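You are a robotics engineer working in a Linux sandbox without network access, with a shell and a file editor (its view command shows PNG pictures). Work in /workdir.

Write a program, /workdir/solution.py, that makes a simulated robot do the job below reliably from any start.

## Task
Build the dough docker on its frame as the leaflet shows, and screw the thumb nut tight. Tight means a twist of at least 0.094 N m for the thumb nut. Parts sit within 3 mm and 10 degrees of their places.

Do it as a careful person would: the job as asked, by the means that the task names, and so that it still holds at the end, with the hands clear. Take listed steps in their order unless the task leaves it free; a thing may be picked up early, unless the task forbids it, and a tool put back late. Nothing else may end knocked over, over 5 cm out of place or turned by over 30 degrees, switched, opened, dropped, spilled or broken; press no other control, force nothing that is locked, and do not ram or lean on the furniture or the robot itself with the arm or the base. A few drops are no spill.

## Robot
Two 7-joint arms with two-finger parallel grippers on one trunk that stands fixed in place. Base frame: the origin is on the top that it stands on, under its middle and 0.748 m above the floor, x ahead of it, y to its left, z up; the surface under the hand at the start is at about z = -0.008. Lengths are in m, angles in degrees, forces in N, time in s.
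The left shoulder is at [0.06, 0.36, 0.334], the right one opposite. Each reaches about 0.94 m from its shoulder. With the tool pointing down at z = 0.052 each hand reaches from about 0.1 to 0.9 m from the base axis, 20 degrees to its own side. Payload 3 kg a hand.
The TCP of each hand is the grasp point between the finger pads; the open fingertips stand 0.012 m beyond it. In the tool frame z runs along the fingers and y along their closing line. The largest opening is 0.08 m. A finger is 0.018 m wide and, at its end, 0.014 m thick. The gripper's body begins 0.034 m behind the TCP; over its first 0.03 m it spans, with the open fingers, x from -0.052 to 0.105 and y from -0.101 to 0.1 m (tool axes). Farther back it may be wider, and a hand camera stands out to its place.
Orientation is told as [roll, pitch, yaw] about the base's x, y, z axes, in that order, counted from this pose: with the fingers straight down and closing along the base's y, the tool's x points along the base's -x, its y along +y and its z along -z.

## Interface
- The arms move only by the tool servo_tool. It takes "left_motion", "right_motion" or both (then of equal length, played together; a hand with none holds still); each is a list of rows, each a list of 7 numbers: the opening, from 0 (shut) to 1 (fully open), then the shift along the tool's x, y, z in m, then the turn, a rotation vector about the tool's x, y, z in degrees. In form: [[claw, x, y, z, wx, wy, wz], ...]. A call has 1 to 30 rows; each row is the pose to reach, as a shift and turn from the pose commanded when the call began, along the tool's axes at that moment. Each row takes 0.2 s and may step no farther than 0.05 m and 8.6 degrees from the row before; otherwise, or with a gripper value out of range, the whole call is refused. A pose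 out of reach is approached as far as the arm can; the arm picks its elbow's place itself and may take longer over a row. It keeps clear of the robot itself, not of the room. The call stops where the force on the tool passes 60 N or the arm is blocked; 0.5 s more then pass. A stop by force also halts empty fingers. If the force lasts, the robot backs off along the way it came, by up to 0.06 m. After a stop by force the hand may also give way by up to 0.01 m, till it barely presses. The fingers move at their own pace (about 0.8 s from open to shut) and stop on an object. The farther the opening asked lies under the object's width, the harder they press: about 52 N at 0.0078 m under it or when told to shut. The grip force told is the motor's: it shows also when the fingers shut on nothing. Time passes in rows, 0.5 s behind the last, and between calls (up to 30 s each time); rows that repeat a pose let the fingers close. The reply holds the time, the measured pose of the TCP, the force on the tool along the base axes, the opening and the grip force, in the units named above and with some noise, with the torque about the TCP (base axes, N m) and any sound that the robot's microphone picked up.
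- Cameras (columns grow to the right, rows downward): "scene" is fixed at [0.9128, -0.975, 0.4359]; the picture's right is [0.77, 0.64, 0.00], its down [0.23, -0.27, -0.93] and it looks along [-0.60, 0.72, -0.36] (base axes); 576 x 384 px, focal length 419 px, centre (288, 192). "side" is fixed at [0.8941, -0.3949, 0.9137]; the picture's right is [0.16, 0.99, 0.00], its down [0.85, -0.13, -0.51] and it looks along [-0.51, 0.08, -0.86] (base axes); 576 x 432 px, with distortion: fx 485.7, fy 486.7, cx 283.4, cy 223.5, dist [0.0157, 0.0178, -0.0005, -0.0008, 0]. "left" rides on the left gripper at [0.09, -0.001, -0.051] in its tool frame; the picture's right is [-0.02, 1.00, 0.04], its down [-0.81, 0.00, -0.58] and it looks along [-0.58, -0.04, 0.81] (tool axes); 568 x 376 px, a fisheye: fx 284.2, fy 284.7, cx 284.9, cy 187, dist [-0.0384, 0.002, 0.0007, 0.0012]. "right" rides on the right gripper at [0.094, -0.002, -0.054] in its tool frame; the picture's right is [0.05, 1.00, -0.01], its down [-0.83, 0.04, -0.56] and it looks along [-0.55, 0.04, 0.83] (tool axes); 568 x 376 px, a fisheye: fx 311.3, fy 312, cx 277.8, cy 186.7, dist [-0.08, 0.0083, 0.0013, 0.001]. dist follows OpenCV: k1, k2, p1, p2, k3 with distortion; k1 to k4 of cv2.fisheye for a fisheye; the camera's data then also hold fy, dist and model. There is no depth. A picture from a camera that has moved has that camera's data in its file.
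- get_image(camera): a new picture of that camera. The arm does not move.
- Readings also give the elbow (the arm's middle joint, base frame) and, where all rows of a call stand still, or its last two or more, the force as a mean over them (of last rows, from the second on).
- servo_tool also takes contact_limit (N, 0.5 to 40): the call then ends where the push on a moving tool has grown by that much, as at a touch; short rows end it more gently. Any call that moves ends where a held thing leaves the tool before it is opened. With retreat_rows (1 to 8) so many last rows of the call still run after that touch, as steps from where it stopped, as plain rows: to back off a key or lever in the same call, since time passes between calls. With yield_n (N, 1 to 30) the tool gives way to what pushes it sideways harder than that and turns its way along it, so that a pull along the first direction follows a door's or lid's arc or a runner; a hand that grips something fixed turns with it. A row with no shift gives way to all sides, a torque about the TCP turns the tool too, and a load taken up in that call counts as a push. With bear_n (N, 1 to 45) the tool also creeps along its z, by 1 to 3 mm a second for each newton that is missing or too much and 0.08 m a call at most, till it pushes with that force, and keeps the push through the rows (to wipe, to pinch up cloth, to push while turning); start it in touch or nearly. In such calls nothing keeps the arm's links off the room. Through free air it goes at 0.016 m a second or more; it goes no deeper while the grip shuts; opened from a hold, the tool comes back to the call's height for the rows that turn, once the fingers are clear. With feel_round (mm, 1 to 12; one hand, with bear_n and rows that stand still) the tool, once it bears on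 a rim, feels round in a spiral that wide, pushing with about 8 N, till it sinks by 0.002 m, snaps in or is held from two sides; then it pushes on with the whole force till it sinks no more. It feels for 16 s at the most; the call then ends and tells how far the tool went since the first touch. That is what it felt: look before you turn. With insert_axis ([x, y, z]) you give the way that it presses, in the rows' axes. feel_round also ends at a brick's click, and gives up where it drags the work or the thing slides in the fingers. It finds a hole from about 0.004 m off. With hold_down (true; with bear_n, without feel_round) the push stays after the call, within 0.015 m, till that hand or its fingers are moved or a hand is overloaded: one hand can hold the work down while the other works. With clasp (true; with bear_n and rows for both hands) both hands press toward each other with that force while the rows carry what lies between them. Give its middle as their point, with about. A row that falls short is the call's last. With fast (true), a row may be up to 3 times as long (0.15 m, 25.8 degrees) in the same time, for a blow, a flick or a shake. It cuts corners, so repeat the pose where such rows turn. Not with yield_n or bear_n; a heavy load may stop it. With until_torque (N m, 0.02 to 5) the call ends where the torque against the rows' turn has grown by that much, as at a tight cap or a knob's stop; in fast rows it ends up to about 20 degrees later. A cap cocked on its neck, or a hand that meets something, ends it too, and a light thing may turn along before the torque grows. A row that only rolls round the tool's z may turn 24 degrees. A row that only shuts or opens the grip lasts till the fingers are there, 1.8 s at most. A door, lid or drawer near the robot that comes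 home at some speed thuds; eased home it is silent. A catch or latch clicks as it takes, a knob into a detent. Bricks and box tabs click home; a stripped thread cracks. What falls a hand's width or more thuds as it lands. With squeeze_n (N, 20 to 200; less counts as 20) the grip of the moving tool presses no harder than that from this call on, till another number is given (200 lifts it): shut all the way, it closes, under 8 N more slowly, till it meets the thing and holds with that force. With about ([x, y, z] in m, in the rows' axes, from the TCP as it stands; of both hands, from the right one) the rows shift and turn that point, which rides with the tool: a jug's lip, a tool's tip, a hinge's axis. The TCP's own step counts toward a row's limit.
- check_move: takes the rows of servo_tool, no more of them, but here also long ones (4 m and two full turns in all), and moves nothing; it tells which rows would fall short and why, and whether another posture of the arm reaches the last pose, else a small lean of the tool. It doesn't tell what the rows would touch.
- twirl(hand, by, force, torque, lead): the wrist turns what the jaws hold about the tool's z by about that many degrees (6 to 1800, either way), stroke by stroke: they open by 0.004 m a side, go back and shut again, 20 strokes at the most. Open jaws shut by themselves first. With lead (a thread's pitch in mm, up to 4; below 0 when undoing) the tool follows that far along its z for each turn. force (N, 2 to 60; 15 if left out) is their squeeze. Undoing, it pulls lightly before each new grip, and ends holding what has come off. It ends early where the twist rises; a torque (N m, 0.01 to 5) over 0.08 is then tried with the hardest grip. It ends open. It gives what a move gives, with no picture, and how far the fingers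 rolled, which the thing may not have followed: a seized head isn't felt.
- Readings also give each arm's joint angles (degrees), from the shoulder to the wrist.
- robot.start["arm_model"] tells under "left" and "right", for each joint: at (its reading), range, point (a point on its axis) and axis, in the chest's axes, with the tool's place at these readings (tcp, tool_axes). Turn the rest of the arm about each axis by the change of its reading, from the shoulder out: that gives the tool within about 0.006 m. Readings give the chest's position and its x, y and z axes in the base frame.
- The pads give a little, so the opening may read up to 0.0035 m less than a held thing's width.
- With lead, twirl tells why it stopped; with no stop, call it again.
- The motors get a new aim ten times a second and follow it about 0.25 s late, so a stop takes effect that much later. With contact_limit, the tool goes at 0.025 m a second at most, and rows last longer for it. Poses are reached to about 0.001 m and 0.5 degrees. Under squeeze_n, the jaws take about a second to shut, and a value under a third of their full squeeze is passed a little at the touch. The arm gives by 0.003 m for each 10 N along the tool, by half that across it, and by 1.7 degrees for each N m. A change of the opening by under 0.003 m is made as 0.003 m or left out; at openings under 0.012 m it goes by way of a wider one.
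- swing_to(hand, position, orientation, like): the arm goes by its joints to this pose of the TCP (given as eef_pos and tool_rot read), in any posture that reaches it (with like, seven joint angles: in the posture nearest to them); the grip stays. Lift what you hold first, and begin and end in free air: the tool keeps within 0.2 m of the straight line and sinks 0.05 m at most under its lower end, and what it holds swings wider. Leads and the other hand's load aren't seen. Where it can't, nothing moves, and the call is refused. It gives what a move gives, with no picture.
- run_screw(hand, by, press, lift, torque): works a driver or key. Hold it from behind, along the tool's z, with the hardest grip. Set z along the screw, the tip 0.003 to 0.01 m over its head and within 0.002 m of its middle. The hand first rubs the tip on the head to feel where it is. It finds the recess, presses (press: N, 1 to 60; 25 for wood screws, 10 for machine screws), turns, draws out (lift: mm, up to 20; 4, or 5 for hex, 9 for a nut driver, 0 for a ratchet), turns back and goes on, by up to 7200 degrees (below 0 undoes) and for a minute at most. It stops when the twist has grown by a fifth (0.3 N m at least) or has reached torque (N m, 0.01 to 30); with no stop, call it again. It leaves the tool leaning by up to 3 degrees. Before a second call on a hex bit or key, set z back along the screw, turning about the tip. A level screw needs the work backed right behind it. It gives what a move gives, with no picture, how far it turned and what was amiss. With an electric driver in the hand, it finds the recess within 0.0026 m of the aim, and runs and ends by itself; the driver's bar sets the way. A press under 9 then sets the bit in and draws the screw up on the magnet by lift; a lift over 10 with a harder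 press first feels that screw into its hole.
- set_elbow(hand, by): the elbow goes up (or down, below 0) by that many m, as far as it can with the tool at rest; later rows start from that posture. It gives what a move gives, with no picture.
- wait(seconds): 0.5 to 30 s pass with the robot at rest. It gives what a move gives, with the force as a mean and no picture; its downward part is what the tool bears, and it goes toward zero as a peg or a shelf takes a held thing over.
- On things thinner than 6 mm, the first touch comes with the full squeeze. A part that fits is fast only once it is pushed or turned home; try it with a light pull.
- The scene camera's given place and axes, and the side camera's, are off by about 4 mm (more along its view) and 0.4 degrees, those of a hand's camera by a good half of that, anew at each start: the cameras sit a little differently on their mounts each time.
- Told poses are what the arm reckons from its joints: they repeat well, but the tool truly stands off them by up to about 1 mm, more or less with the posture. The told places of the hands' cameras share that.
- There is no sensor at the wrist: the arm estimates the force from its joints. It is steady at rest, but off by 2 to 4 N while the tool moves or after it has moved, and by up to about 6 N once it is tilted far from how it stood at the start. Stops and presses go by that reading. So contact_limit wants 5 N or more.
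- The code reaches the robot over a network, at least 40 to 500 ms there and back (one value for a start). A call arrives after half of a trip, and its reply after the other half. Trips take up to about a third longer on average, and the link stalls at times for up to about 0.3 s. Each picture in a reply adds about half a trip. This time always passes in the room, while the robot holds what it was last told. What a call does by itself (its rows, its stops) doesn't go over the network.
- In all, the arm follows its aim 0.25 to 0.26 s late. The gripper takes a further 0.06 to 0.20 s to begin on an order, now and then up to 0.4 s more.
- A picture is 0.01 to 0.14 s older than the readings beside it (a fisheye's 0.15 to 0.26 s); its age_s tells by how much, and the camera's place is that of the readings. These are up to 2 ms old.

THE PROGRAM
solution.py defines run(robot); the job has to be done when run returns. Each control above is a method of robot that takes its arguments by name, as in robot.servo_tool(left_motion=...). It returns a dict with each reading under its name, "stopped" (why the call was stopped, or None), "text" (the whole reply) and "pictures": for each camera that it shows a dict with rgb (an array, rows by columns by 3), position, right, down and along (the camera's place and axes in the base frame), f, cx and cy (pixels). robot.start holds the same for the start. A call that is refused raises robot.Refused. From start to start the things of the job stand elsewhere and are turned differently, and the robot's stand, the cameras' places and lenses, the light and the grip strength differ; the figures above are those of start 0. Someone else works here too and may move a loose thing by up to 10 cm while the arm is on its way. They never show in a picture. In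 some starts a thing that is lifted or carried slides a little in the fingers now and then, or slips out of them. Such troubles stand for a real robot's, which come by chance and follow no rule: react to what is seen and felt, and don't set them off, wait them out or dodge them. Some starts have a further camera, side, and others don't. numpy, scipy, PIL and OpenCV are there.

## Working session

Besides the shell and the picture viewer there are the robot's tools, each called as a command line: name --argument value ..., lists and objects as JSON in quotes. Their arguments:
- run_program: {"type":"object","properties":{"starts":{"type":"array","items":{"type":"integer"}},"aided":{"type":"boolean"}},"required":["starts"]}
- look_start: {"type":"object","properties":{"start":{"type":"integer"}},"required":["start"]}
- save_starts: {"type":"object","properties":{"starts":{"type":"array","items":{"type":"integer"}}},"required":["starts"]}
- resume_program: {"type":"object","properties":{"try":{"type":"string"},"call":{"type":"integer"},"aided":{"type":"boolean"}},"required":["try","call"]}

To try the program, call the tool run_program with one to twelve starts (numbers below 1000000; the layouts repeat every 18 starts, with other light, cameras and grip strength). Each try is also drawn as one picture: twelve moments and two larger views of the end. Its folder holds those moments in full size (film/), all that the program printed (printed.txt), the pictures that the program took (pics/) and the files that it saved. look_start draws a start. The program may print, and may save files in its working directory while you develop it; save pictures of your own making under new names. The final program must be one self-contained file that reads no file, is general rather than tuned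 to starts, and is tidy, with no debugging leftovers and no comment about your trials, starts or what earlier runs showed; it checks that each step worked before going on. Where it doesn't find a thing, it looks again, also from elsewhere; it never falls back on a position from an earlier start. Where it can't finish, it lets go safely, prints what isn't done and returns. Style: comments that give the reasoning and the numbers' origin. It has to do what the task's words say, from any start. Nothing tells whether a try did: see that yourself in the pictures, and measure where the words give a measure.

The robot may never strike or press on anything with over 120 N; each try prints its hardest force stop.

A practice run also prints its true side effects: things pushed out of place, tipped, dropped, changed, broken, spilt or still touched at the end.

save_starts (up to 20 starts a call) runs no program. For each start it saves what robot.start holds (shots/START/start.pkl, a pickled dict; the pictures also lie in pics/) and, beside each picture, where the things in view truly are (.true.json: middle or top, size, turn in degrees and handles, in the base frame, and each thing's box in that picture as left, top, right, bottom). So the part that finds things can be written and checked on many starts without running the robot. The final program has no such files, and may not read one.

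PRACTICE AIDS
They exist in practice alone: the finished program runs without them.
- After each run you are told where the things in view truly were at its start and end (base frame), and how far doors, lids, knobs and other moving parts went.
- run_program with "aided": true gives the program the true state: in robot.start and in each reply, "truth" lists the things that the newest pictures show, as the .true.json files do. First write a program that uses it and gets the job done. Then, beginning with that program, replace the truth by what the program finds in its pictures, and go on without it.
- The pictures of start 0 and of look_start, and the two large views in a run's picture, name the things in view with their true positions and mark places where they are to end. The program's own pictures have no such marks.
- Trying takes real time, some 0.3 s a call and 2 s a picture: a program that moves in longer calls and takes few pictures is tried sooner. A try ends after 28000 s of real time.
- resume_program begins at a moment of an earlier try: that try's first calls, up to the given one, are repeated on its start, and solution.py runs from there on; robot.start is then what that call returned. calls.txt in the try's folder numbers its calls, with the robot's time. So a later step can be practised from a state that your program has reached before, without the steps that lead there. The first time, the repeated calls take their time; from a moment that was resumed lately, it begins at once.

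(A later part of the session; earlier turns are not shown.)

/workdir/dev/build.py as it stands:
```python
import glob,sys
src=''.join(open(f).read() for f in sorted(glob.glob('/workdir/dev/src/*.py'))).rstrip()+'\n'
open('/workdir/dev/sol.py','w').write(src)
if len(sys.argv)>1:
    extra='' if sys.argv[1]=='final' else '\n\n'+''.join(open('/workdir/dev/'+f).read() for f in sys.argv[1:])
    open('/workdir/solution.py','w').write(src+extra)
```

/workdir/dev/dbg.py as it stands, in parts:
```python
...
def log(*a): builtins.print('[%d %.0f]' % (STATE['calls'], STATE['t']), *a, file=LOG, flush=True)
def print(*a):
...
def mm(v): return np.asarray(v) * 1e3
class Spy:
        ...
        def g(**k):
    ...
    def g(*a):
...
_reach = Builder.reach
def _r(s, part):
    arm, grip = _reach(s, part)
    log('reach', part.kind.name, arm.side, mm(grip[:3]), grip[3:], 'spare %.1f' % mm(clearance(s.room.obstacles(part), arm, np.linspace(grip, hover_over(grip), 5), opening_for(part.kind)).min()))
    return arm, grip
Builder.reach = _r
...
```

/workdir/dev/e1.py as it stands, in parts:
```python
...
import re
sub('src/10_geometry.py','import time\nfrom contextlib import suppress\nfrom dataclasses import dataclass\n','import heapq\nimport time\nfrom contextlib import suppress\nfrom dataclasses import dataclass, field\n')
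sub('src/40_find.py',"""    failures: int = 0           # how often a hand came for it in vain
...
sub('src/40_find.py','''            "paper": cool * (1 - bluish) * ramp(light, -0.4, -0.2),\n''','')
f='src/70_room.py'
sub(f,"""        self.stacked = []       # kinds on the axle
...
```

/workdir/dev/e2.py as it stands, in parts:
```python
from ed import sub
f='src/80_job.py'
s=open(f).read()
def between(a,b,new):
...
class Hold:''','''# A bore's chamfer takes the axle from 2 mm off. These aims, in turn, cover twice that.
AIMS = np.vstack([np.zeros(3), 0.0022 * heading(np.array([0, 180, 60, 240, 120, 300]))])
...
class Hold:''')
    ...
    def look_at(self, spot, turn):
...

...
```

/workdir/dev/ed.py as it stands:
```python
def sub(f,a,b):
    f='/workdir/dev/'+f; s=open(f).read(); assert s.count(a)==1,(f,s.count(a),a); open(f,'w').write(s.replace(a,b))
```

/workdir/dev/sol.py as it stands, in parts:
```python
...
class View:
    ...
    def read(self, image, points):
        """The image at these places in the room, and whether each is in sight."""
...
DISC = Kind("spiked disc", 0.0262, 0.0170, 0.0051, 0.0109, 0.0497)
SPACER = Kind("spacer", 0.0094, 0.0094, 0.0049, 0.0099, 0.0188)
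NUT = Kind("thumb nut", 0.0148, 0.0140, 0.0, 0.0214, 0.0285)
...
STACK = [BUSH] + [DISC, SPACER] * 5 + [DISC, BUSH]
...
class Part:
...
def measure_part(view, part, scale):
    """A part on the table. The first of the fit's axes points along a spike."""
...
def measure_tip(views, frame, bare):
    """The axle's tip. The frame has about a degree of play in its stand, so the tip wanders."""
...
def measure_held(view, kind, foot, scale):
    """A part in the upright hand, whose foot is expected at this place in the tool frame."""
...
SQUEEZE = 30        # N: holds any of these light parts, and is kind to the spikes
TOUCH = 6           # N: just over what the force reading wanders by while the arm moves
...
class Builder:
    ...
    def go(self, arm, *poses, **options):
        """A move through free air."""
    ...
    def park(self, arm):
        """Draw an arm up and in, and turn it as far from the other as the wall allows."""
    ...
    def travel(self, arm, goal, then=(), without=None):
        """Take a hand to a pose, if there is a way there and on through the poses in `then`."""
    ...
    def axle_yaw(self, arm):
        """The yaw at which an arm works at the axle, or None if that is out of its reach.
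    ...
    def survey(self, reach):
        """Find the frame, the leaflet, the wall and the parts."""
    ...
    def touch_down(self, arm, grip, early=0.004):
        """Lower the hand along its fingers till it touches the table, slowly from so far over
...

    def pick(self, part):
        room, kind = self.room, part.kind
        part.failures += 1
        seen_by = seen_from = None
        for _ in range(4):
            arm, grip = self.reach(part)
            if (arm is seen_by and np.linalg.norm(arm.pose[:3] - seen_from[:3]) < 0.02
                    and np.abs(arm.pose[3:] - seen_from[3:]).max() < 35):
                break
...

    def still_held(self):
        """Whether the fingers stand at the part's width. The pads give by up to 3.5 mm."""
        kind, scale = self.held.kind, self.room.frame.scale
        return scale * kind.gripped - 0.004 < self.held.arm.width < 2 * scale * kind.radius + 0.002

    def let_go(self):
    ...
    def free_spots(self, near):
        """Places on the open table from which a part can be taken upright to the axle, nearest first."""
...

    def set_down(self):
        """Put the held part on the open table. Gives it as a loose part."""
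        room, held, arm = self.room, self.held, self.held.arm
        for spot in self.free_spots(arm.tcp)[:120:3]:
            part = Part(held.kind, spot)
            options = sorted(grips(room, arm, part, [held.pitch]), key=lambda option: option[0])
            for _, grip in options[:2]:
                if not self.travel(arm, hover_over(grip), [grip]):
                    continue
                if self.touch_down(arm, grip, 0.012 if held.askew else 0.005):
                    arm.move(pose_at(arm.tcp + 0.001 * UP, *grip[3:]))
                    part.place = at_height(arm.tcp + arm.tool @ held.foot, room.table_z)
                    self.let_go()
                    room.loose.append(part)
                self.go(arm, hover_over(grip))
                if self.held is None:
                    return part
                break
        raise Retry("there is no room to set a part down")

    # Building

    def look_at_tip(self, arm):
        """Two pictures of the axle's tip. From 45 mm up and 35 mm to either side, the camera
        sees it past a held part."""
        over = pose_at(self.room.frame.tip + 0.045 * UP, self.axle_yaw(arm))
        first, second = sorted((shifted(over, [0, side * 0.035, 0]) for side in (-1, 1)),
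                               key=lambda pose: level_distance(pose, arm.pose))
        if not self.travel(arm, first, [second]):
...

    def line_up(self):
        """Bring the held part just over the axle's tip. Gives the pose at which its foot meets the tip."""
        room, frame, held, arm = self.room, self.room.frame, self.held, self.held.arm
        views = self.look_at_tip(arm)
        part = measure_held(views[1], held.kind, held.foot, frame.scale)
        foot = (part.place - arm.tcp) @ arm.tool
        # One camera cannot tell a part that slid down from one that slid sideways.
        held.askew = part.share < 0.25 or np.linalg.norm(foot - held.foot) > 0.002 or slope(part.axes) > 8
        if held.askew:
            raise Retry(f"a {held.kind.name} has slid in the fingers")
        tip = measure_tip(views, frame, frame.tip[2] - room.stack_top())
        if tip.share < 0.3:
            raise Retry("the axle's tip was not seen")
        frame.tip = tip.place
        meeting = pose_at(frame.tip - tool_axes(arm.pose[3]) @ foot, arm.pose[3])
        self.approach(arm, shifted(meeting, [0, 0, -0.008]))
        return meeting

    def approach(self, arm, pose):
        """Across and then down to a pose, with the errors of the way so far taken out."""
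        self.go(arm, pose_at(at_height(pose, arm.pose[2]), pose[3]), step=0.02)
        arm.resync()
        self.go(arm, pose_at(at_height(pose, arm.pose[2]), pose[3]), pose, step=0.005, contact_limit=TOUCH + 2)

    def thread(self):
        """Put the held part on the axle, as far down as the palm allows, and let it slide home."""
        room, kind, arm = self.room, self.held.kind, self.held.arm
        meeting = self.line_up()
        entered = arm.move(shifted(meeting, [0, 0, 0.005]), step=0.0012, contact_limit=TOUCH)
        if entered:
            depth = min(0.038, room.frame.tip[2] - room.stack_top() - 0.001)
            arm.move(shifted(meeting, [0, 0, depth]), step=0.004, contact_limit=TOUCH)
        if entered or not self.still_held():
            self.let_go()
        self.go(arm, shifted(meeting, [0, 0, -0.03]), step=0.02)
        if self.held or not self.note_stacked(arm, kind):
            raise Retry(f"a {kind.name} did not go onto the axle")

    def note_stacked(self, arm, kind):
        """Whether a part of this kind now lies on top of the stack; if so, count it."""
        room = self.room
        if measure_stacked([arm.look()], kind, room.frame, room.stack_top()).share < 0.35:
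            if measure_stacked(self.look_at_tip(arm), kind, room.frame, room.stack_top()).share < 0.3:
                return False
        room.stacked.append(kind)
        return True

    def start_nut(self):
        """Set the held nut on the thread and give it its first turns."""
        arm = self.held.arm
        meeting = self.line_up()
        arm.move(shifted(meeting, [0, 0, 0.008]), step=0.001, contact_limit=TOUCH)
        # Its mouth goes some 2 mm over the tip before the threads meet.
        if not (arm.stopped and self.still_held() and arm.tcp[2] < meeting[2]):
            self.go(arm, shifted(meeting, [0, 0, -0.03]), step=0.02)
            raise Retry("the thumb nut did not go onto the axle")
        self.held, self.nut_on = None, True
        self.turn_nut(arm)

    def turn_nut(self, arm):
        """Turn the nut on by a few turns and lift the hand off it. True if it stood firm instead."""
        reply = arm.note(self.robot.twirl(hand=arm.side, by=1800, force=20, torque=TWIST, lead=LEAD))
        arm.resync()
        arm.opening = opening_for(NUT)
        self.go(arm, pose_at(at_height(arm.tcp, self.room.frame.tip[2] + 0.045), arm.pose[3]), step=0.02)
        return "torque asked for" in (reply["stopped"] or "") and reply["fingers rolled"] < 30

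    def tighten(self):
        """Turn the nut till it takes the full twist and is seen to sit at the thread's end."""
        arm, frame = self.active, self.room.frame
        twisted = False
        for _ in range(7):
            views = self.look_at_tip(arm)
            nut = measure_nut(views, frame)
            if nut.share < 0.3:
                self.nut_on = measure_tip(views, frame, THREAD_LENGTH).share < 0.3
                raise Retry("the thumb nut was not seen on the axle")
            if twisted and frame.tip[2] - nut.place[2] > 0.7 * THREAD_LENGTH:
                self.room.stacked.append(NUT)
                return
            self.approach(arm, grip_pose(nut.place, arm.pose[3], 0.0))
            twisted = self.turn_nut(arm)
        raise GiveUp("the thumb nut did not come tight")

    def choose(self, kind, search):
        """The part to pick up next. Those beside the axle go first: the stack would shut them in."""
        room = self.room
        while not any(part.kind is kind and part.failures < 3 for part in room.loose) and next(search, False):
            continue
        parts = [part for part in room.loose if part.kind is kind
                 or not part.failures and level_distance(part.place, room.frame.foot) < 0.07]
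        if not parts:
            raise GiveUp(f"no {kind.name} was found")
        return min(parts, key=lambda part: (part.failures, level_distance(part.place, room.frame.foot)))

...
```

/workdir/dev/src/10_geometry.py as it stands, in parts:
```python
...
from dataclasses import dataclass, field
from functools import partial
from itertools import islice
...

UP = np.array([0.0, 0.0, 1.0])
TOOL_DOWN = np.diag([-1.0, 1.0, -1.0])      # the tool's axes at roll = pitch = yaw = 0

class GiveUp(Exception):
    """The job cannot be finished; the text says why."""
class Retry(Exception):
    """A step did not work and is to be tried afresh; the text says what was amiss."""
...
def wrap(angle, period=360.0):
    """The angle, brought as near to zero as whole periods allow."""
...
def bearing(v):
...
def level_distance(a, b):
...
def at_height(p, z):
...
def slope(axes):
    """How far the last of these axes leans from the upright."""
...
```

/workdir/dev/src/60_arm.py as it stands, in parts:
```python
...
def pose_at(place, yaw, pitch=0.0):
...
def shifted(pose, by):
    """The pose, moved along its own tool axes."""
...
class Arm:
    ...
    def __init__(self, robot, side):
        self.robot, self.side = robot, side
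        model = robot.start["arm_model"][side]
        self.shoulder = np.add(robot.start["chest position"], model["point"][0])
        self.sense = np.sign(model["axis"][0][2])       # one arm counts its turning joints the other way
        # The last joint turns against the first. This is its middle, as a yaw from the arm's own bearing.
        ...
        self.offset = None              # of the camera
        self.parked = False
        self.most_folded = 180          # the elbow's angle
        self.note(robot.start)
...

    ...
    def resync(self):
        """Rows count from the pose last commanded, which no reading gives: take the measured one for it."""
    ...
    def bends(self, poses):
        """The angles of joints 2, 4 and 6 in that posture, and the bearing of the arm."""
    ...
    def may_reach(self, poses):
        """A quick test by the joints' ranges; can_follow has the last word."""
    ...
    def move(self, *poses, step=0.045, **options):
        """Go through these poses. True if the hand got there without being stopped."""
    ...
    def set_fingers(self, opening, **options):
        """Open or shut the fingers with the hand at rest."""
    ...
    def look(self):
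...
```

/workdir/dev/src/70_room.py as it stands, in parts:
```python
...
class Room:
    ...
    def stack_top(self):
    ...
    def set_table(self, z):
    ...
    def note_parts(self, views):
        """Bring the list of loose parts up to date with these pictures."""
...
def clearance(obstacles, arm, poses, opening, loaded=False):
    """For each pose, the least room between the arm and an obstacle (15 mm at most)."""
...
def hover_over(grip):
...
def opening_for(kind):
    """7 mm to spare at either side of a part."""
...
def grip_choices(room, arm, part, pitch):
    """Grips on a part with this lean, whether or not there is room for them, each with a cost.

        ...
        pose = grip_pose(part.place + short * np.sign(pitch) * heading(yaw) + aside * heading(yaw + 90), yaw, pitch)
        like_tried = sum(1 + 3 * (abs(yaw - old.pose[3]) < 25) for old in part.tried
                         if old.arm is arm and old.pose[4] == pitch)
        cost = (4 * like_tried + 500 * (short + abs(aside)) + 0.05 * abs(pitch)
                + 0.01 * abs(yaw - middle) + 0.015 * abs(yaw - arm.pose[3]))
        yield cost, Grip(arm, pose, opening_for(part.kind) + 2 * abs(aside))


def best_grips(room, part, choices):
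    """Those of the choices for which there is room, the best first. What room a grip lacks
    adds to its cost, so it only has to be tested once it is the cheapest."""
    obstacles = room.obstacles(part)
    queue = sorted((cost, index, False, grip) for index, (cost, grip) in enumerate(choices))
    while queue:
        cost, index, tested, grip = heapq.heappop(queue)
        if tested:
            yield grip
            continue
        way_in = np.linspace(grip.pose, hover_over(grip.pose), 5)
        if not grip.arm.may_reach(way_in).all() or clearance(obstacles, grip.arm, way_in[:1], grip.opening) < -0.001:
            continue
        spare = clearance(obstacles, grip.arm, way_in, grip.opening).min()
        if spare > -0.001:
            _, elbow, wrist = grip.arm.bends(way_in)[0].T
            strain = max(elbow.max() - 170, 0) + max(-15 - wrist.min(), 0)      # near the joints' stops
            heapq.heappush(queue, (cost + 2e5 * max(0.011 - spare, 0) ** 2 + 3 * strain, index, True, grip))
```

```bash
cd /workdir/dev; cat >> e2.py <<'E'
s=open(f).read()
between('    def pick(','    def still_held(','''    def settle_over(self, part):
        """Reach for a part till it is seen to lie where the grip has it: it may be moved while
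        the hand is on its way. Gives the grip, and the camera's place at that last look."""
        room, kind = self.room, part.kind
        for _ in range(5):
            grip = self.reach(part)
            place, spikes = part.place, part.spikes
            view = grip.arm.look()
            room.note_parts([view])
            if part not in room.loose:
                raise Retry(f"the {kind.name} is no longer where it was")
            fit = measure_part(view, part, room.frame.scale)
            if fit.share < 0.35:
                break
            part.place, part.spikes = fit.place, bearing(fit.axes[:, 0]) if kind is DISC else None
            turned = kind is DISC and (spikes is None or abs(wrap(part.spikes - spikes, 30)) > 3)
            if level_distance(part.place, place) < 0.0015 and not turned:
                grip.pose[:3] += part.place - place
                return grip, view.position
        part.tried.append(grip)
        raise Retry(f"the {kind.name} was not seen clearly")

    def pick(self, part):
        room, kind = self.room, part.kind
        part.failures += 1
        grip, camera = self.settle_over(part)
        part.tried.append(grip)
        arm, pose = grip.arm, grip.pose
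        arm.resync()
        if not self.touch_down(arm, pose):
            arm.move(hover_over(pose), step=0.02)
            raise Retry(f"the fingers did not get down beside the {kind.name}")
        # The table's true height here tells how far along the camera's ray the part lies.
        lower = pose[2] - 0.001 - arm.tcp[2]
        ray = part.place + kind.height / 2 * UP - camera
        place = part.place - lower * ray / ray[2]
        arm.move(pose_at(pose[:3] + place - part.place, *pose[3:]))
        arm.set_fingers(0.0, squeeze_n=SQUEEZE)
        foot = (place - arm.tcp) @ arm.tool * [1, 0, 1]       # the pads have centred it
        self.held = Hold(arm, kind, foot, pose[4])
        if not self.still_held():
            self.let_go()
            arm.move(hover_over(pose), step=0.02)
            raise Retry(f"the fingers did not close on the {kind.name} as they should")
        room.loose.remove(part)
        room.set_table(place[2])
        self.go(arm, hover_over(pose), step=0.02)

''')
between('    def set_down(','    # Building','''    def set_down(self):
        """Put the held part on the open table. Gives it as a loose part."""
        room, held, arm = self.room, self.held, self.held.arm
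        for spot in self.free_spots(arm.tcp)[:120:3]:
            part = Part(held.kind, spot)
            choices = [(cost, grip) for cost, grip in grip_choices(room, arm, part, held.pitch)
                       if level_distance(grip.pose, spot) < 0.001]
            for grip in islice(best_grips(room, part, choices), 2):
                if not self.travel(arm, hover_over(grip.pose), [grip.pose]):
                    continue
                if self.touch_down(arm, grip.pose, 0.012 if held.askew else 0.005):
                    arm.move(pose_at(arm.tcp + 0.001 * UP, *grip.pose[3:]))
                    part.place = at_height(arm.tcp + arm.tool @ held.foot, room.table_z)
                    self.let_go()
                    room.loose.append(part)
                self.go(arm, hover_over(grip.pose))
                if self.held is None:
                    return part
                break
        raise Retry("there is no room to set a part down")

''')
between('    def line_up(','    def note_stacked(','''    def line_up(self):
        """Measure the held part and the axle. Gives the pose at which the part's foot meets the tip."""
        room, frame, held, arm = self.room, self.room.frame, self.held, self.held.arm
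        views = self.look_at_tip(arm)
        part = measure_held(views[1], held.kind, held.foot, frame.scale)
        foot = (part.place - arm.tcp) @ arm.tool
        # One camera cannot tell a part that slid down from one that slid sideways.
        held.askew = part.share < 0.25 or np.linalg.norm(foot - held.foot) > 0.002 or slope(part.axes) > 8
        if held.askew:
            raise Retry(f"the {held.kind.name} has slid in the fingers")
        tip = measure_tip(views, frame, frame.tip[2] - room.stack_top())
        if tip.share < 0.3:
            raise Retry("the axle's tip was not seen")
        frame.tip = tip.place
        return shifted(pose_at(frame.tip, arm.pose[3]), arm.trim - foot)

    def approach(self, arm, pose):
        """Across and then down to a pose, with the errors of the way so far taken out."""
        self.go(arm, pose_at(at_height(pose, arm.pose[2]), pose[3]), step=0.02)
        arm.resync()
        self.go(arm, pose_at(at_height(pose, arm.pose[2]), pose[3]), pose, step=0.005, contact_limit=TOUCH + 2)

    def thread(self):
        """Put the held part on the axle, as far down as the palm allows, and let it slide home."""
        room, kind, arm = self.room, self.held.kind, self.held.arm
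        meeting = self.line_up()
        self.approach(arm, shifted(meeting, -0.006 * UP))
        for aim in AIMS:
            over = shifted(meeting, aim - 0.006 * UP)
            if arm.move(over, shifted(over, 0.012 * UP), step=0.0012, contact_limit=TOUCH):
                arm.trim += aim
                depth = min(0.038, room.frame.tip[2] - room.stack_top() - 0.001)
                arm.move(shifted(meeting, aim + depth * UP), step=0.004, contact_limit=TOUCH)
                self.let_go()
                break
            if not self.still_held():
                break
            self.go(arm, over)      # it stands on the tip
        self.go(arm, shifted(over, -0.024 * UP), step=0.02)
        if self.held:
            self.held.askew = True
        if self.held or not self.note_stacked(arm, kind):
            raise Retry(f"the {kind.name} did not go onto the axle")

''')
between('    def start_nut(','    def turn_nut(','''    def start_nut(self):
        """Set the held nut on the thread and give it its first turns."""
        arm = self.held.arm
        meeting = self.line_up()
        self.approach(arm, shifted(meeting, -0.006 * UP))
        arm.move(shifted(meeting, 0.008 * UP), step=0.001, contact_limit=TOUCH)
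        # Its mouth goes some 2 mm over the tip before the threads meet.
        if not (arm.stopped and self.still_held() and arm.tcp[2] < meeting[2]):
            self.go(arm, shifted(meeting, -0.03 * UP), step=0.02)
            raise Retry("the thumb nut did not go onto the axle")
        self.held, self.room.nut_on = None, True
        self.turn_nut(arm)

''')
s=s.replace("self.nut_on = measure_tip","self.room.nut_on = measure_tip")
between('    def choose(',None,'''    def choose(self, kind, lookouts):
        """The part to pick up next. Those beside the axle go first: the stack would shut them in."""
        room = self.room
        while not any(part.kind is kind and part.failures < 3 for part in room.loose):
            if (lookout := next(lookouts, None)) is None:
                break
            self.look_at(*lookout)
        parts = [part for part in room.loose if part.kind is kind and part.failures < 8
                 or not part.failures and level_distance(part.place, room.frame.foot) < 0.07]
        if not parts:
            raise GiveUp(f"no {kind.name} was found that a hand can pick up")
        return min(parts, key=lambda part: (part.failures, level_distance(part.place, room.frame.foot)))

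    def note_lost(self):
        """The held part has slipped out. Over the axle it may have dropped into its place;
        else it is looked for on the table when it is needed."""
        arm, kind = self.held.arm, self.held.kind
        self.let_go()
        if level_distance(arm.tcp, self.room.frame.tip) > 0.03:
            return
        if kind is NUT:
            self.room.nut_on = True
        else:
            self.note_stacked(arm, kind)

    def add(self, kind):
        """One step of the leaflet."""
        room = self.room
        count = len(room.stacked)
        ready = None        # a part that was just set down to be taken anew
        lookouts = self.lookouts()
        for _ in range(40):
            try:
                if room.nut_on:
                    self.tighten()
                elif self.held is None:
                    self.pick(ready if ready and ready.kind is kind else self.choose(kind, lookouts))
                    lookouts = self.lookouts()
                elif not self.still_held():
                    self.note_lost()
                elif (self.held.kind is not kind or self.held.pitch or self.held.askew
                      or self.axle_yaw(self.held.arm) is None):
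                    ready = self.set_down()
                elif kind is NUT:
                    self.start_nut()
                else:
                    self.thread()
            except (Retry, self.robot.Refused) as why:
                print(f"Trying again: {why}.")
                ready = None
            if len(room.stacked) > count:
                return
        raise GiveUp(f"the next {kind.name} could not be fitted")

    def build(self):
        for reach in (0.38, 0.33, 0.28):
            try:
                self.survey(reach)
                break
            except (Retry, self.robot.Refused) as why:
                print(f"Looking again: {why}.")
        else:
            raise GiveUp("the kit was not found")
        for kind in STACK + [NUT]:
            self.add(kind)

    def stand_back(self):
        """Put down whatever is still in a hand, and take the hand clear of the work."""
        with suppress(Retry, GiveUp, self.robot.Refused):
            if self.held and self.still_held():
                self.set_down()
        with suppress(Retry, GiveUp, self.robot.Refused):
            if self.active:
                self.park(self.active)


def run(robot):
    builder = Builder(robot)
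    try:
        builder.build()
        print("Done: all parts are on the axle, and the thumb nut is tight.")
    except GiveUp as why:
        missing = (STACK + [NUT])[len(builder.room.stacked):]
        print(f"Not done: {why}. Still to be fitted: {', '.join(kind.name for kind in missing)}.")
    builder.stand_back()
''')
open(f,'w').write(s)
sub('src/60_arm.py',"""        self.parked = False
        self.most""","""        self.trim = np.zeros(3)         # what the axle has shown that camera to be off by
        self.parked = False
        self.most""")
f='src/70_room.py'
sub(f,"""        like_tried = sum(1 + 3 * (abs(yaw - old.pose[3]) < 25) for old in part.tried
                         if old.arm is arm and old.pose[4] == pitch)
        cost = (4 * like_tried + 500 * (short + abs(aside)) + 0.05 * abs(pitch)
                + 0.01 * abs(yaw - middle) + 0.015 * abs(yaw - arm.pose[3]))
""","""        cost = (500 * (short + abs(aside)) + 0.05 * abs(pitch)
                + 0.01 * abs(yaw - middle) + 0.015 * abs(yaw - arm.pose[3]))
""")
s=open(f).read()
between('def best_grips(',None,'''def best_grips(room, part, choices):
    """Those of the choices for which there is room, the best first. Lack of room and likeness
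    to a grip that failed add to the cost, so a choice is only tested once it is the cheapest."""
    obstacles = room.obstacles(part)

    @cache
    def tightness(index):
        grip = choices[index][1]
        way_in = np.linspace(grip.pose, hover_over(grip.pose), 5)
        if not grip.arm.may_reach(way_in).all():
            return np.inf
        for poses in (way_in[:1], way_in):      # most fail at the grip itself
            if (spare := clearance(obstacles, grip.arm, poses, grip.opening).min()) < -0.001:
                return np.inf
        _, elbow, wrist = grip.arm.bends(way_in)[0].T
        strain = max(elbow.max() - 170, 0) + max(-15 - wrist.min(), 0)      # near the joints' stops
        return 2e5 * max(0.011 - spare, 0) ** 2 + 3 * strain

    def doubt(grip):
        return sum(16 if abs(grip.pose[3] - old.pose[3]) < 25 else 4 for old in part.tried
                   if old.arm is grip.arm and abs(grip.pose[4] - old.pose[4]) < 10)

    queue = sorted((cost, index) for index, (cost, _) in enumerate(choices))
    while queue:
        least, index = heapq.heappop(queue)
        cost, grip = choices[index]
        total = cost + tightness(index) + doubt(grip)
        if total <= least:
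            yield grip
        elif total < np.inf:
            heapq.heappush(queue, (total, index))


''')
open(f,'w').write(s)
sub('src/10_geometry.py','from functools import partial','from functools import cache, partial')
sub('dbg.py',"""    arm, grip = _reach(s, part)
    log('reach', part.kind.name, arm.side, mm(grip[:3]), grip[3:], 'spare %.1f' % mm(clearance(s.room.obstacles(part), arm, np.linspace(grip, hover_over(grip), 5), opening_for(part.kind)).min()))
    return arm, grip""","""    g = _reach(s, part); arm, grip = g.arm, g.pose
    log('reach', part.kind.name, arm.side, mm(grip[:3]), grip[3:], 'aside %.0f spare %.1f' % (mm(g.opening - opening_for(part.kind)) / 2, mm(clearance(s.room.obstacles(part), arm, np.linspace(grip, hover_over(grip), 5), g.opening).min())))
    return g""")
E
python3 e2.py; python3 build.py; python3 lint.py
```

```text
1575 lines
```

```bash
cd /workdir/dev; python3 - <<'E'
import re
from ed import sub
f='src/80_job.py'; s=open(f).read()
s=re.sub(r'(shifted\((?:meeting|over), [^()]*?)\* UP\)',r'\1* AHEAD)',s); open(f,'w').write(s)
sub('src/10_geometry.py',"UP = np.array([0.0, 0.0, 1.0])\n","UP = np.array([0.0, 0.0, 1.0])              # in the base frame\nAHEAD = np.array([0.0, 0.0, 1.0])           # in the tool frame: along the fingers\n")
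E
grep -n "AHEAD" src/80_job.py | wc -l
cat > x_range.py <<'E'
STACK[:] = [SPACER]
def probe(s, d, offs):
    arm = s.held.arm; meeting = s.line_up(); s.approach(arm, shifted(meeting, -0.006 * AHEAD)); out = []
    for o in offs:
        over = shifted(meeting, np.array(d) * o / 1e3 - 0.006 * AHEAD)
        ok = arm.move(over, shifted(over, 0.014 * AHEAD), step=0.0012, contact_limit=TOUCH)
        out.append('%.1f:%s' % (o, 'IN' if ok else '%.1f/%.0fN' % (mm(meeting[2] - arm.tcp[2]), arm.force[2])))
        arm.move(over, step=.003)
        if ok: break
    log('RANGE', s.held.kind.name, d, *out)
_th = Builder.thread
def _t(s):
    for d in ([1,0,0],[-1,0,0],[0,1,0],[0,-1,0]): probe(s, d, (4, 3.5, 3, 2.5, 2, 1.5, 1, .5, 0))
    _th(s)
Builder.thread = _t
_sn = Builder.start_nut
def _n(s):
    for d in ([0,1,0],[0,-1,0],[1,0,0],[-1,0,0]): probe(s, d, (0, 1, 2, 3, 4, 5))
    _sn(s)
Builder.start_nut = _n
E
python3 build.py dbg.py x_range.py
```

```text
8
```

run_program --starts '[128,129,133,127]' --aided true

```text
start 128: the program ran to its end; ended at 695 s after 337 calls; force stops 0; side effects: none; picture: runs/020_start128/film.png
truly, at the start (base frame, m): end bush middle [0.329, -0.065, 0.001], turned -99.0 degrees; spiked disc middle [0.273, -0.19, 0.002], turned -95.0 degrees; spacer middle [0.455, -0.154, 0.002], turned 7.0 degrees; spiked disc middle [0.441, 0.189, 0.002], turned -125.0 degrees; spacer middle [0.494, -0.43, 0.002], turned -27.0 degrees; spiked disc middle [0.118, -0.063, 0.002], turned -19.0 degrees; spacer middle [0.333, -0.488, 0.002], turned -8.0 degrees; spiked disc middle [0.451, -0.035, 0.002], turned -46.0 degrees; spacer middle [0.259, -0.269, 0.002], turned 104.0 degrees; spiked disc middle [0.533, -0.264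, 0.002], turned -22.0 degrees; spacer middle [0.336, -0.436, 0.002], turned 48.0 degrees; spiked disc middle [0.265, -0.445, 0.002], turned 90.0 degrees; end bush middle [0.564, -0.155, 0.001], turned -12.0 degrees; thumb nut middle [0.517, 0.078, 0.007], turned 137.0 degrees; docker frame middle [0.399, -0.259, 0.088], turned -86.0 degrees; leaflet middle [0.715, -0.21, 0.124], turned -81.0 degrees
truly, at the end (base frame, m): end bush middle [0.329, -0.065, 0.001], turned -99.0 degrees; spiked disc middle [0.273, -0.19, 0.002], turned -95.0 degrees; spacer middle [0.393, -0.17, 0.034], turned -82.0 degrees; spiked disc middle [0.441, 0.189, 0.002], turned -125.0 degrees; spacer middle [0.494, -0.43, 0.002], turned -27.0 degrees; spiked disc middle [0.118, -0.063, 0.002], turned -19.0 degrees; spacer middle [0.333, -0.488, 0.002], turned -8.0 degrees; spiked disc middle [0.451, -0.035, 0.002], turned -46.0 degrees; spacer middle [0.259, -0.269, 0.002], turned 104.0 degrees; spiked disc middle [0.533, -0.264, 0.002], turned -22.0 degrees; spacer middle [0.336, -0.436, 0.002], turned 48.0 degrees; spiked disc middle [0.265, -0.445, 0.002], turned 90.0 degrees; end bush middle [0.564, -0.155, 0.001], turned -12.0 degrees; thumb nut middle [0.392, -0.17, 0.168], turned -77.0 degrees
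Done: all parts are on the axle, and the thumb nut is tight.

start 129: the program crashed; ended at 855 s after 561 calls; force stops 1, the hardest at 131 N; side effects: pricker frame tipped; pricker nut was dropped, not set down; picture: runs/020_start129/film.png
truly, at the start (base frame, m): end bush middle [0.218, 0.135, -0.001], turned 149.0 degrees; spiked disc middle [0.645, 0.457, 0.0], turned -118.0 degrees; spacer middle [0.367, 0.244, 0.0], turned -59.0 degrees; spiked disc middle [0.683, 0.282, 0.0], turned 159.0 degrees; spacer middle [0.373, 0.058, 0.0], turned 126.0 degrees; spiked disc middle [0.54, 0.26, 0.0], turned -165.0 degrees; spacer middle [0.408, 0.103, 0.0], turned 130.0 degrees; spiked disc middle [0.58, 0.178, 0.0], turned -57.0 degrees; spacer middle [0.299, 0.224, 0.0], turned -132.0 degrees; spiked disc middle [0.333, 0.323, 0.0], turned -47.0 degrees; spacer middle [0.109, 0.135, 0.0], turned -137.0 degrees; spiked disc middle [0.431, 0.426, 0.0], turned -50.0 degrees; end bush middle [0.275, 0.01, -0.001], turned 23.0 degrees; thumb nut middle [0.182, 0.186, 0.006], turned 114.0 degrees; leaflet middle [0.61, -0.101, 0.118], turned -141.0 degrees; docker frame middle [0.362, 0.139, 0.088], turned -138.0 degrees
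truly, at the end (base frame, m): end bush middle [0.218, 0.135, -0.001], turned 149.0 degrees; spiked disc middle [0.645, 0.457, 0.0], turned -118.0 degrees; spacer middle [0.566, 0.371, 0.01], turned -131.0 degrees; spiked disc middle [0.716, 0.284, 0.0], turned 136.0 degrees; spacer middle [0.373, 0.058, 0.0], turned 126.0 degrees; spiked disc middle [0.54, 0.26, 0.0], turned -165.0 degrees; spacer middle [0.408, 0.103, 0.0], turned 130.0 degrees; spiked disc middle [0.58, 0.178, 0.0], turned -57.0 degrees; spacer middle [0.299, 0.224, 0.0], turned -132.0 degrees; spiked disc middle [0.333, 0.323, 0.0], turned -47.0 degrees; spacer middle [0.109, 0.135, 0.0], turned -137.0 degrees; spiked disc middle [0.431, 0.426, 0.0], turned -50.0 degrees; end bush middle [0.275, 0.01, -0.001], turned 23.0 degrees; thumb nut middle [0.669, 0.283, 0.01], turned 49.0 degrees
Not done: no thumb nut was found that a hand can pick up. Still to be fitted: thumb nut.
Traceback (most recent call last):
  File "solution.py", line 1699, in run
    pickle.dump(REC, open('rec.pkl', 'wb')); pickle.dump(STATES, open('states.pkl', 'wb')); log('worst elbow', STATE.get('elbow')); log('END real %.0f cpu %.0f' % (time.time() - t0, time.process_time()))
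    ~~~~~~~~~~~^^^^^^^^^^^^^^^^^^^^^^^^^^^^
_pickle.PicklingError: Can't pickle <class '<run_path>.Grip'>: import of module '<run_path>' failed

start 133: the program ran to its end; ended at 521 s after 344 calls; force stops 4, the hardest at 90 N; side effects: pricker nut is still touched; picture: runs/020_start133/film.png
truly, at the start (base frame, m): end bush middle [0.431, -0.022, -0.005], turned -165.0 degrees; spiked disc middle [0.239, 0.538, -0.004], turned -101.0 degrees; spacer middle [0.28, -0.037, -0.004], turned -90.0 degrees; spiked disc middle [0.261, 0.649, -0.004], turned 152.0 degrees; spacer middle [0.373, -0.056, -0.004], turned -168.0 degrees; spiked disc middle [0.271, 0.444, -0.004], turned 152.0 degrees; spacer middle [0.376, 0.059, -0.004], turned 31.0 degrees; spiked disc middle [0.505, 0.434, -0.004], turned -81.0 degrees; spacer middle [0.487, 0.176, -0.004], turned 30.0 degrees; spiked disc middle [0.526, 0.285, -0.004], turned -161.0 degrees; spacer middle [0.291, 0.07, -0.004], turned 159.0 degrees; spiked disc middle [0.462, 0.588, -0.004], turned -171.0 degrees; end bush middle [0.332, 0.371, -0.005], turned 37.0 degrees; thumb nut middle [0.252, 0.289, 0.001], turned 9.0 degrees; docker frame middle [0.392, 0.247, 0.08], turned -96.0 degrees; leaflet middle [0.715, 0.373, 0.131], turned -97.0 degrees
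truly, at the end (base frame, m): end bush middle [0.431, -0.022, -0.005], turned -165.0 degrees; spiked disc middle [0.239, 0.538, -0.004], turned -101.0 degrees; spacer middle [0.28, -0.037, -0.004], turned -90.0 degrees; spiked disc middle [0.261, 0.649, -0.004], turned 152.0 degrees; spacer middle [0.373, -0.056, -0.004], turned -168.0 degrees; spiked disc middle [0.271, 0.444, -0.004], turned 152.0 degrees; spacer middle [0.376, 0.059, -0.004], turned 31.0 degrees; spiked disc middle [0.505, 0.434, -0.004], turned -81.0 degrees; spacer middle [0.181, 0.627, 0.485], turned -135.0 degrees; spiked disc middle [0.526, 0.285, -0.004], turned -161.0 degrees; spacer middle [0.291, 0.07, -0.004], turned 159.0 degrees; spiked disc middle [0.462, 0.588, -0.004], turned -171.0 degrees; end bush middle [0.332, 0.371, -0.005], turned 37.0 degrees; thumb nut middle [0.211, 0.62, 0.619], turned 59.0 degrees; docker frame middle [0.278, 0.604, 0.515], turned -13.0 degrees
Not done: the arms keep meeting something that the cameras do not show. Still to be fitted: thumb nut.

start 127: the program ran to its end; ended at 1159 s after 647 calls; force stops 0; side effects: none; picture: runs/020_start127/film.png
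truly, at the start (base frame, m): end bush middle [0.175, 0.117, 0.002], turned -106.0 degrees; spiked disc middle [0.725, 0.427, 0.003], turned -64.0 degrees; spacer middle [0.313, 0.014, 0.003], turned -180.0 degrees; spiked disc middle [0.519, 0.343, 0.003], turned 88.0 degrees; spacer middle [0.103, 0.168, 0.003], turned 31.0 degrees; spiked disc middle [0.53, 0.244, 0.003], turned -141.0 degrees; spacer middle [0.246, -0.014, 0.003], turned 170.0 degrees; spiked disc middle [0.661, 0.165, 0.003], turned 172.0 degrees; spacer middle [0.293, 0.332, 0.003], turned -70.0 degrees; spiked disc middle [0.466, 0.458, 0.003], turned -84.0 degrees; spacer middle [0.248, 0.248, 0.003], turned -169.0 degrees; spiked disc middle [0.316, 0.253, 0.003], turned -135.0 degrees; end bush middle [0.446, 0.07, 0.002], turned -150.0 degrees; thumb nut middle [0.579, 0.321, 0.008], turned -76.0 degrees; leaflet middle [0.525, -0.121, 0.13], turned -150.0 degrees; docker frame middle [0.337, 0.117, 0.091], turned -141.0 degrees
truly, at the end (base frame, m): end bush middle [0.175, 0.117, 0.002], turned -106.0 degrees; spiked disc middle [0.725, 0.427, 0.003], turned -64.0 degrees; spacer middle [0.313, 0.014, 0.003], turned -180.0 degrees; spiked disc middle [0.519, 0.343, 0.003], turned 88.0 degrees; spacer middle [0.103, 0.168, 0.003], turned 31.0 degrees; spiked disc middle [0.53, 0.244, 0.003], turned -141.0 degrees; spacer middle [0.246, -0.014, 0.003], turned 170.0 degrees; spiked disc middle [0.661, 0.165, 0.003], turned 172.0 degrees; spacer middle [0.293, 0.332, 0.003], turned -70.0 degrees; spiked disc middle [0.466, 0.458, 0.003], turned -84.0 degrees; spacer middle [0.397, 0.166, 0.036], turned 112.0 degrees; spiked disc middle [0.316, 0.253, 0.003], turned -135.0 degrees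; end bush middle [0.446, 0.07, 0.002], turned -150.0 degrees; thumb nut middle [0.394, 0.343, 0.008], turned -78.0 degrees
Not done: the next thumb nut could not be fitted. Still to be fitted: thumb nut.
```

```bash
cd /workdir/runs; for s in 128 129 133 127; do echo == $s; grep -E "RANGE|PRINT|held|tip \[" 020_start$s/log.txt | cut -c1-190 | awk '/RANGE/||/PRINT/&&p++<4||/held/&&h++%4==0&&h<14||/ tip /&&t++<2'; done
```

```text
== 128
[78 135] held [ 426.6 -173.7  200.2] k 0.953 share 0.78 spacer true-fit [-0.6 -0.3 -0.2] tilt 0 exp [ 0.9 -0.  12.9] got [ 0.7 -0.5 12.9] rot [-0.  -0.4  0. ]
[78 135] tip [ 392.8 -165.4  167.8] k 0.977 share 0.70 true-fit [-0.3 -0.5  1.2] k 0.974 dyaw -0.0 tilt 0
[98 172] RANGE spacer [1, 0, 0] 4.0:-0.7/-1N 3.5:-0.9/1N 3.0:-0.8/1N 2.5:-1.0/0N 2.0:-0.7/0N 1.5:-0.9/-0N 1.0:-0.8/-0N 0.5:-1.0/1N 0.0:-0.9/1N
[103 174] tip [ 395.4 -166.   168.5] k 0.977 share 0.66 true-fit [-1.9  0.1  0.5] k 0.974 dyaw -0.0 tilt 1
[119 207] RANGE spacer [-1, 0, 0] 4.0:-0.3/1N 3.5:-0.2/1N 3.0:0.3/1N 2.5:-0.1/1N 2.0:0.9/0N 1.5:1.1/1N 1.0:IN
[134 231] RANGE spacer [0, 1, 0] 4.0:-0.2/2N 3.5:0.0/2N 3.0:-0.1/2N 2.5:IN
[149 256] RANGE spacer [0, -1, 0] 4.0:-0.2/1N 3.5:1.5/1N 3.0:0.2/2N 2.5:IN
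[154 258] held [ 359.1 -159.9  200. ] k 0.955 share 0.82 spacer true-fit [-0.1 -0.1  0. ] tilt 0 exp [ 0.9 -0.  12.9] got [ 0.5 -0.6 12.9] rot [ 0.  -0.9  0. ]
[179 296] PRINT Trying again: the thumb nut has slid in the fingers.
[203 331] PRINT Trying again: the thumb nut has slid in the fingers.
[240 393] RANGE thumb nut [0, 1, 0] 0.0:1.1/1N 1.0:1.2/2N 2.0:1.3/1N 3.0:4.1/0N 4.0:3.6/2N 5.0:-3.8/-0N
[245 396] held [ 429.1 -171.4  200.1] k 0.969 share 0.83 thumb nut true-fit [-0.1 -0.6 -0.1] tilt 1 exp [-0.5 -0.  13. ] got [-1.6  0.1 13. ] rot [-0.2 -4.2 -0. ]
[259 424] RANGE thumb nut [0, -1, 0] 0.0:2.7/2N 1.0:1.7/1N 2.0:0.2/0N 3.0:0.5/2N 4.0:0.4/1N 5.0:0.3/1N
[278 455] RANGE thumb nut [1, 0, 0] 0.0:1.8/2N 1.0:0.3/3N 2.0:0.1/2N 3.0:0.2/3N 4.0:0.0/2N 5.0:0.0/-0N
[297 490] RANGE thumb nut [-1, 0, 0] 0.0:1.5/1N 1.0:2.3/0N 2.0:4.5/1N 3.0:4.6/2N 4.0:4.9/2N 5.0:4.2/0N
[332 686] PRINT Done: all parts are on the axle, and the thumb nut is tight.
== 129
[57 101] held [463.6 218.3 202.7] k 0.979 share 0.88 spacer true-fit [ 0.4 -0.3  0.3] tilt 0 exp [-0.6 -0.  13.2] got [-0.6 -0.2 13.2] rot [ 0.1 -0.4  0. ]
[57 101] tip [433.3 202.8 170.5] k 0.996 share 0.58 true-fit [-0.6 -0.1  0.5] k 0.993 dyaw -0.0 tilt 0
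[77 142] RANGE spacer [1, 0, 0] 4.0:-0.1/2N 3.5:-0.1/2N 3.0:-0.0/1N 2.5:-0.0/1N 2.0:-0.2/1N 1.5:0.2/2N 1.0:0.2/1N 0.5:0.2/2N 0.0:0.2/2N
[82 146] tip [435.4 200.1 170.4] k 0.996 share 0.55 true-fit [-1.7  1.6  0.6] k 0.993 dyaw -0.0 tilt 1
[96 177] RANGE spacer [-1, 0, 0] 4.0:0.1/1N 3.5:2.0/1N 3.0:0.7/2N 2.5:1.4/1N 2.0:1.8/3N 1.5:IN
[111 203] RANGE spacer [0, 1, 0] 4.0:0.0/2N 3.5:-0.1/1N 3.0:-0.3/1N 2.5:IN
[130 237] RANGE spacer [0, -1, 0] 4.0:0.1/1N 3.5:0.3/3N 3.0:0.2/0N 2.5:0.2/2N 2.0:0.1/1N 1.5:IN
[135 240] held [468.7 215.6 202.3] k 0.989 share 0.87 spacer true-fit [-0.7  0.4  0.7] tilt 0 exp [-0.6 -0.  13.2] got [-1.4  0.2 13.2] rot [ 0.2 -0.9  0. ]
[188 339] RANGE thumb nut [0, 1, 0] 0.0:2.1/2N 1.0:2.4/2N 2.0:2.8/1N 3.0:2.8/3N 4.0:2.7/2N 5.0:2.7/2N
[193 342] PRINT Trying again: the axle's tip was not seen.
[198 346] PRINT Trying again: the axle's tip was not seen.
[203 350] held [402.9 185.  202.3] k 0.988 share 0.58 thumb nut true-fit [-0.9  1.  -1.3] tilt 3 exp [ 0.5  0.  13.3] got [-0.2  0.2 13.3] rot [ 0.3 -4.4  0. ]
[203 350] PRINT Trying again: the axle's tip was not seen.
[208 355] PRINT Trying again: the axle's tip was not seen.
[223 367] held [402.5 185.3 201.9] k 0.997 share 0.57 thumb nut true-fit [-0.5  0.7 -1.9] tilt 4 exp [ 0.5  0.  13.3] got [-0.5  0.1 13.3] rot [ 0.3 -5.   0.1]
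== 133
[64 120] held [426.8 361.1 190.1] k 0.933 share 0.89 spacer true-fit [ 0.2 -0.1 -0.1] tilt 0 exp [ 0.3 -0.  13.2] got [ 0.7 -0.3 13.2] rot [ 0.1 -1.1  0. ]
[64 120] tip [401.3 338.3 158.8] k 0.948 share 0.57 true-fit [ 0.2 -1.2  0.2] k 0.945 dyaw -0.0 tilt 0
[84 164] RANGE spacer [1, 0, 0] 4.0:0.4/0N 3.5:0.4/0N 3.0:0.6/0N 2.5:0.3/1N 2.0:0.0/1N 1.5:0.4/1N 1.0:0.2/1N 0.5:0.4/0N 0.0:IN
[89 167] tip [400.6 338.4 158.8] k 0.948 share 0.59 true-fit [ 0.8 -1.3  0.2] k 0.945 dyaw -0.0 tilt 0
[101 196] RANGE spacer [-1, 0, 0] 4.0:0.2/-1N 3.5:1.9/0N 3.0:2.6/1N 2.5:2.9/-2N 2.0:IN
[118 227] RANGE spacer [0, 1, 0] 4.0:0.4/1N 3.5:0.6/3N 3.0:0.2/3N 2.5:0.3/1N 2.0:IN
[143 273] RANGE spacer [0, -1, 0] 4.0:-0.1/1N 3.5:0.1/-0N 3.0:0.2/2N 2.5:0.2/2N 2.0:0.1/-0N 1.5:0.2/-1N 1.0:0.2/1N 0.5:0.1/-1N 0.0:0.1/-1N
[148 277] held [426.8 360.8 190. ] k 0.939 share 0.90 spacer true-fit [0.2 1.2 0. ] tilt 0 exp [ 0.3 -0.  13.2] got [-0.1 -0.2 13.2] rot [-0.  -1.3  0. ]
[189 350] PRINT Trying again: the thumb nut has slid in the fingers.
[226 412] RANGE thumb nut [0, 1, 0] 0.0:3.9/1N 1.0:3.8/1N 2.0:-5.3/-0N 3.0:-5.8/0N 4.0:-5.5/1N 5.0:-5.8/1N
[231 415] PRINT Trying again: the axle's tip was not seen.
[236 420] held [430.  360.5 189.9] k 0.951 share 0.53 thumb nut true-fit [-1.   1.5  0.1] tilt 7 exp [-0.8  0.  13.4] got [-2.6  0.4 13.4] rot [ 0.3  1.3 -0. ]
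[236 420] PRINT Trying again: the axle's tip was not seen.
[241 424] PRINT Trying again: the axle's tip was not seen.
[256 437] held [429.8 360.8 190.3] k 0.957 share 0.52 thumb nut true-fit [-0.8  1.2 -1.3] tilt 9 exp [-0.8  0.  13.4] got [-1.8 -0.2 13.4] rot [ 1.2  2.5 -0.1]
== 127
[77 156] held [379.5 162.8 205.4] k 0.989 share 0.81 spacer true-fit [-0.5  0.2  0.6] tilt 0 exp [ 0.5 -0.  13.4] got [-1.4  0.5 13.4] rot [ 0.1 -0.9  0. ]
[77 156] tip [411.6 177.8 174.2] k 1.001 share 0.66 true-fit [-0.4 -0.7 -0.2] k 0.998 dyaw -0.0 tilt 0
[97 204] RANGE spacer [1, 0, 0] 4.0:-0.1/1N 3.5:0.2/2N 3.0:0.2/-0N 2.5:0.2/-0N 2.0:0.2/-1N 1.5:0.3/1N 1.0:0.6/1N 0.5:0.4/1N 0.0:0.6/-0N
[102 209] PRINT Trying again: the spacer has slid in the fingers.
[124 249] tip [413.6 175.3 174. ] k 1.001 share 0.68 true-fit [-1.3 -0.5  1. ] k 0.998 dyaw -0.0 tilt 1
[134 276] RANGE spacer [1, 0, 0] 4.0:0.6/0N 3.5:1.1/1N 3.0:1.2/2N 2.5:IN
[139 280] PRINT Trying again: the spacer has slid in the fingers.
[162 323] held [382.3 159.9 205.2] k 0.988 share 0.84 spacer true-fit [-0.3  0.1  0.8] tilt 0 exp [-0.6  0.  13.6] got [-1.5  0.2 13.6] rot [-0.2 -1.2 -0. ]
[182 372] RANGE spacer [1, 0, 0] 4.0:0.3/1N 3.5:0.3/0N 3.0:0.6/-1N 2.5:0.7/0N 2.0:0.6/-0N 1.5:0.6/-1N 1.0:0.5/0N 0.5:0.6/2N 0.0:0.6/1N
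[195 398] RANGE spacer [-1, 0, 0] 4.0:1.5/2N 3.5:0.2/1N 3.0:IN
[200 402] PRINT Trying again: the spacer has slid in the fingers.
[239 484] RANGE spacer [1, 0, 0] 4.0:0.6/1N 3.5:0.6/1N 3.0:0.5/0N 2.5:0.5/2N 2.0:0.6/2N 1.5:0.4/2N 1.0:IN
[244 489] held [445.8 188.7 205.9] k 0.991 share 0.86 spacer true-fit [-0.8  0.3  0.1] tilt 1 exp [-0.2  0.  13.4] got [-1.2  0.1 13.4] rot [ 0.  -1.8  0. ]
[248 501] RANGE spacer [-1, 0, 0] 4.0:IN
[265 537] RANGE spacer [0, 1, 0] 4.0:0.3/1N 3.5:0.2/1N 3.0:0.4/0N 2.5:0.5/-0N 2.0:IN
[290 590] RANGE spacer [0, -1, 0] 4.0:0.4/0N 3.5:0.6/1N 3.0:0.6/1N 2.5:0.6/1N 2.0:0.7/2N 1.5:0.7/0N 1.0:0.9/1N 0.5:0.8/2N 0.0:0.8/-0N
[295 595] PRINT Trying again: the spacer has slid in the fingers.
[318 637] held [381.3 163.6 205.5] k 0.988 share 0.68 spacer true-fit [-0.3  0.4  0.5] tilt 0 exp [-0.7 -0.  13.8] got [-1.6  0.2 13.8] rot [-0.  -0.9  0. ]
[330 668] RANGE spacer [1, 0, 0] 4.0:0.2/0N 3.5:0.2/-0N 3.0:0.4/0N 2.5:0.4/-1N 2.0:IN
[341 689] RANGE spacer [-1, 0, 0] 4.0:-0.3/1N 3.5:IN
[354 714] RANGE spacer [0, 1, 0] 4.0:0.3/3N 3.5:0.4/1N 3.0:IN
[369 744] RANGE spacer [0, -1, 0] 4.0:0.2/1N 3.5:0.4/1N 3.0:0.1/2N 2.5:IN
[413 830] RANGE thumb nut [0, 1, 0] 0.0:3.4/1N 1.0:3.0/1N 2.0:2.8/1N 3.0:3.1/3N 4.0:-1.4/1N 5.0:-6.5/2N
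```

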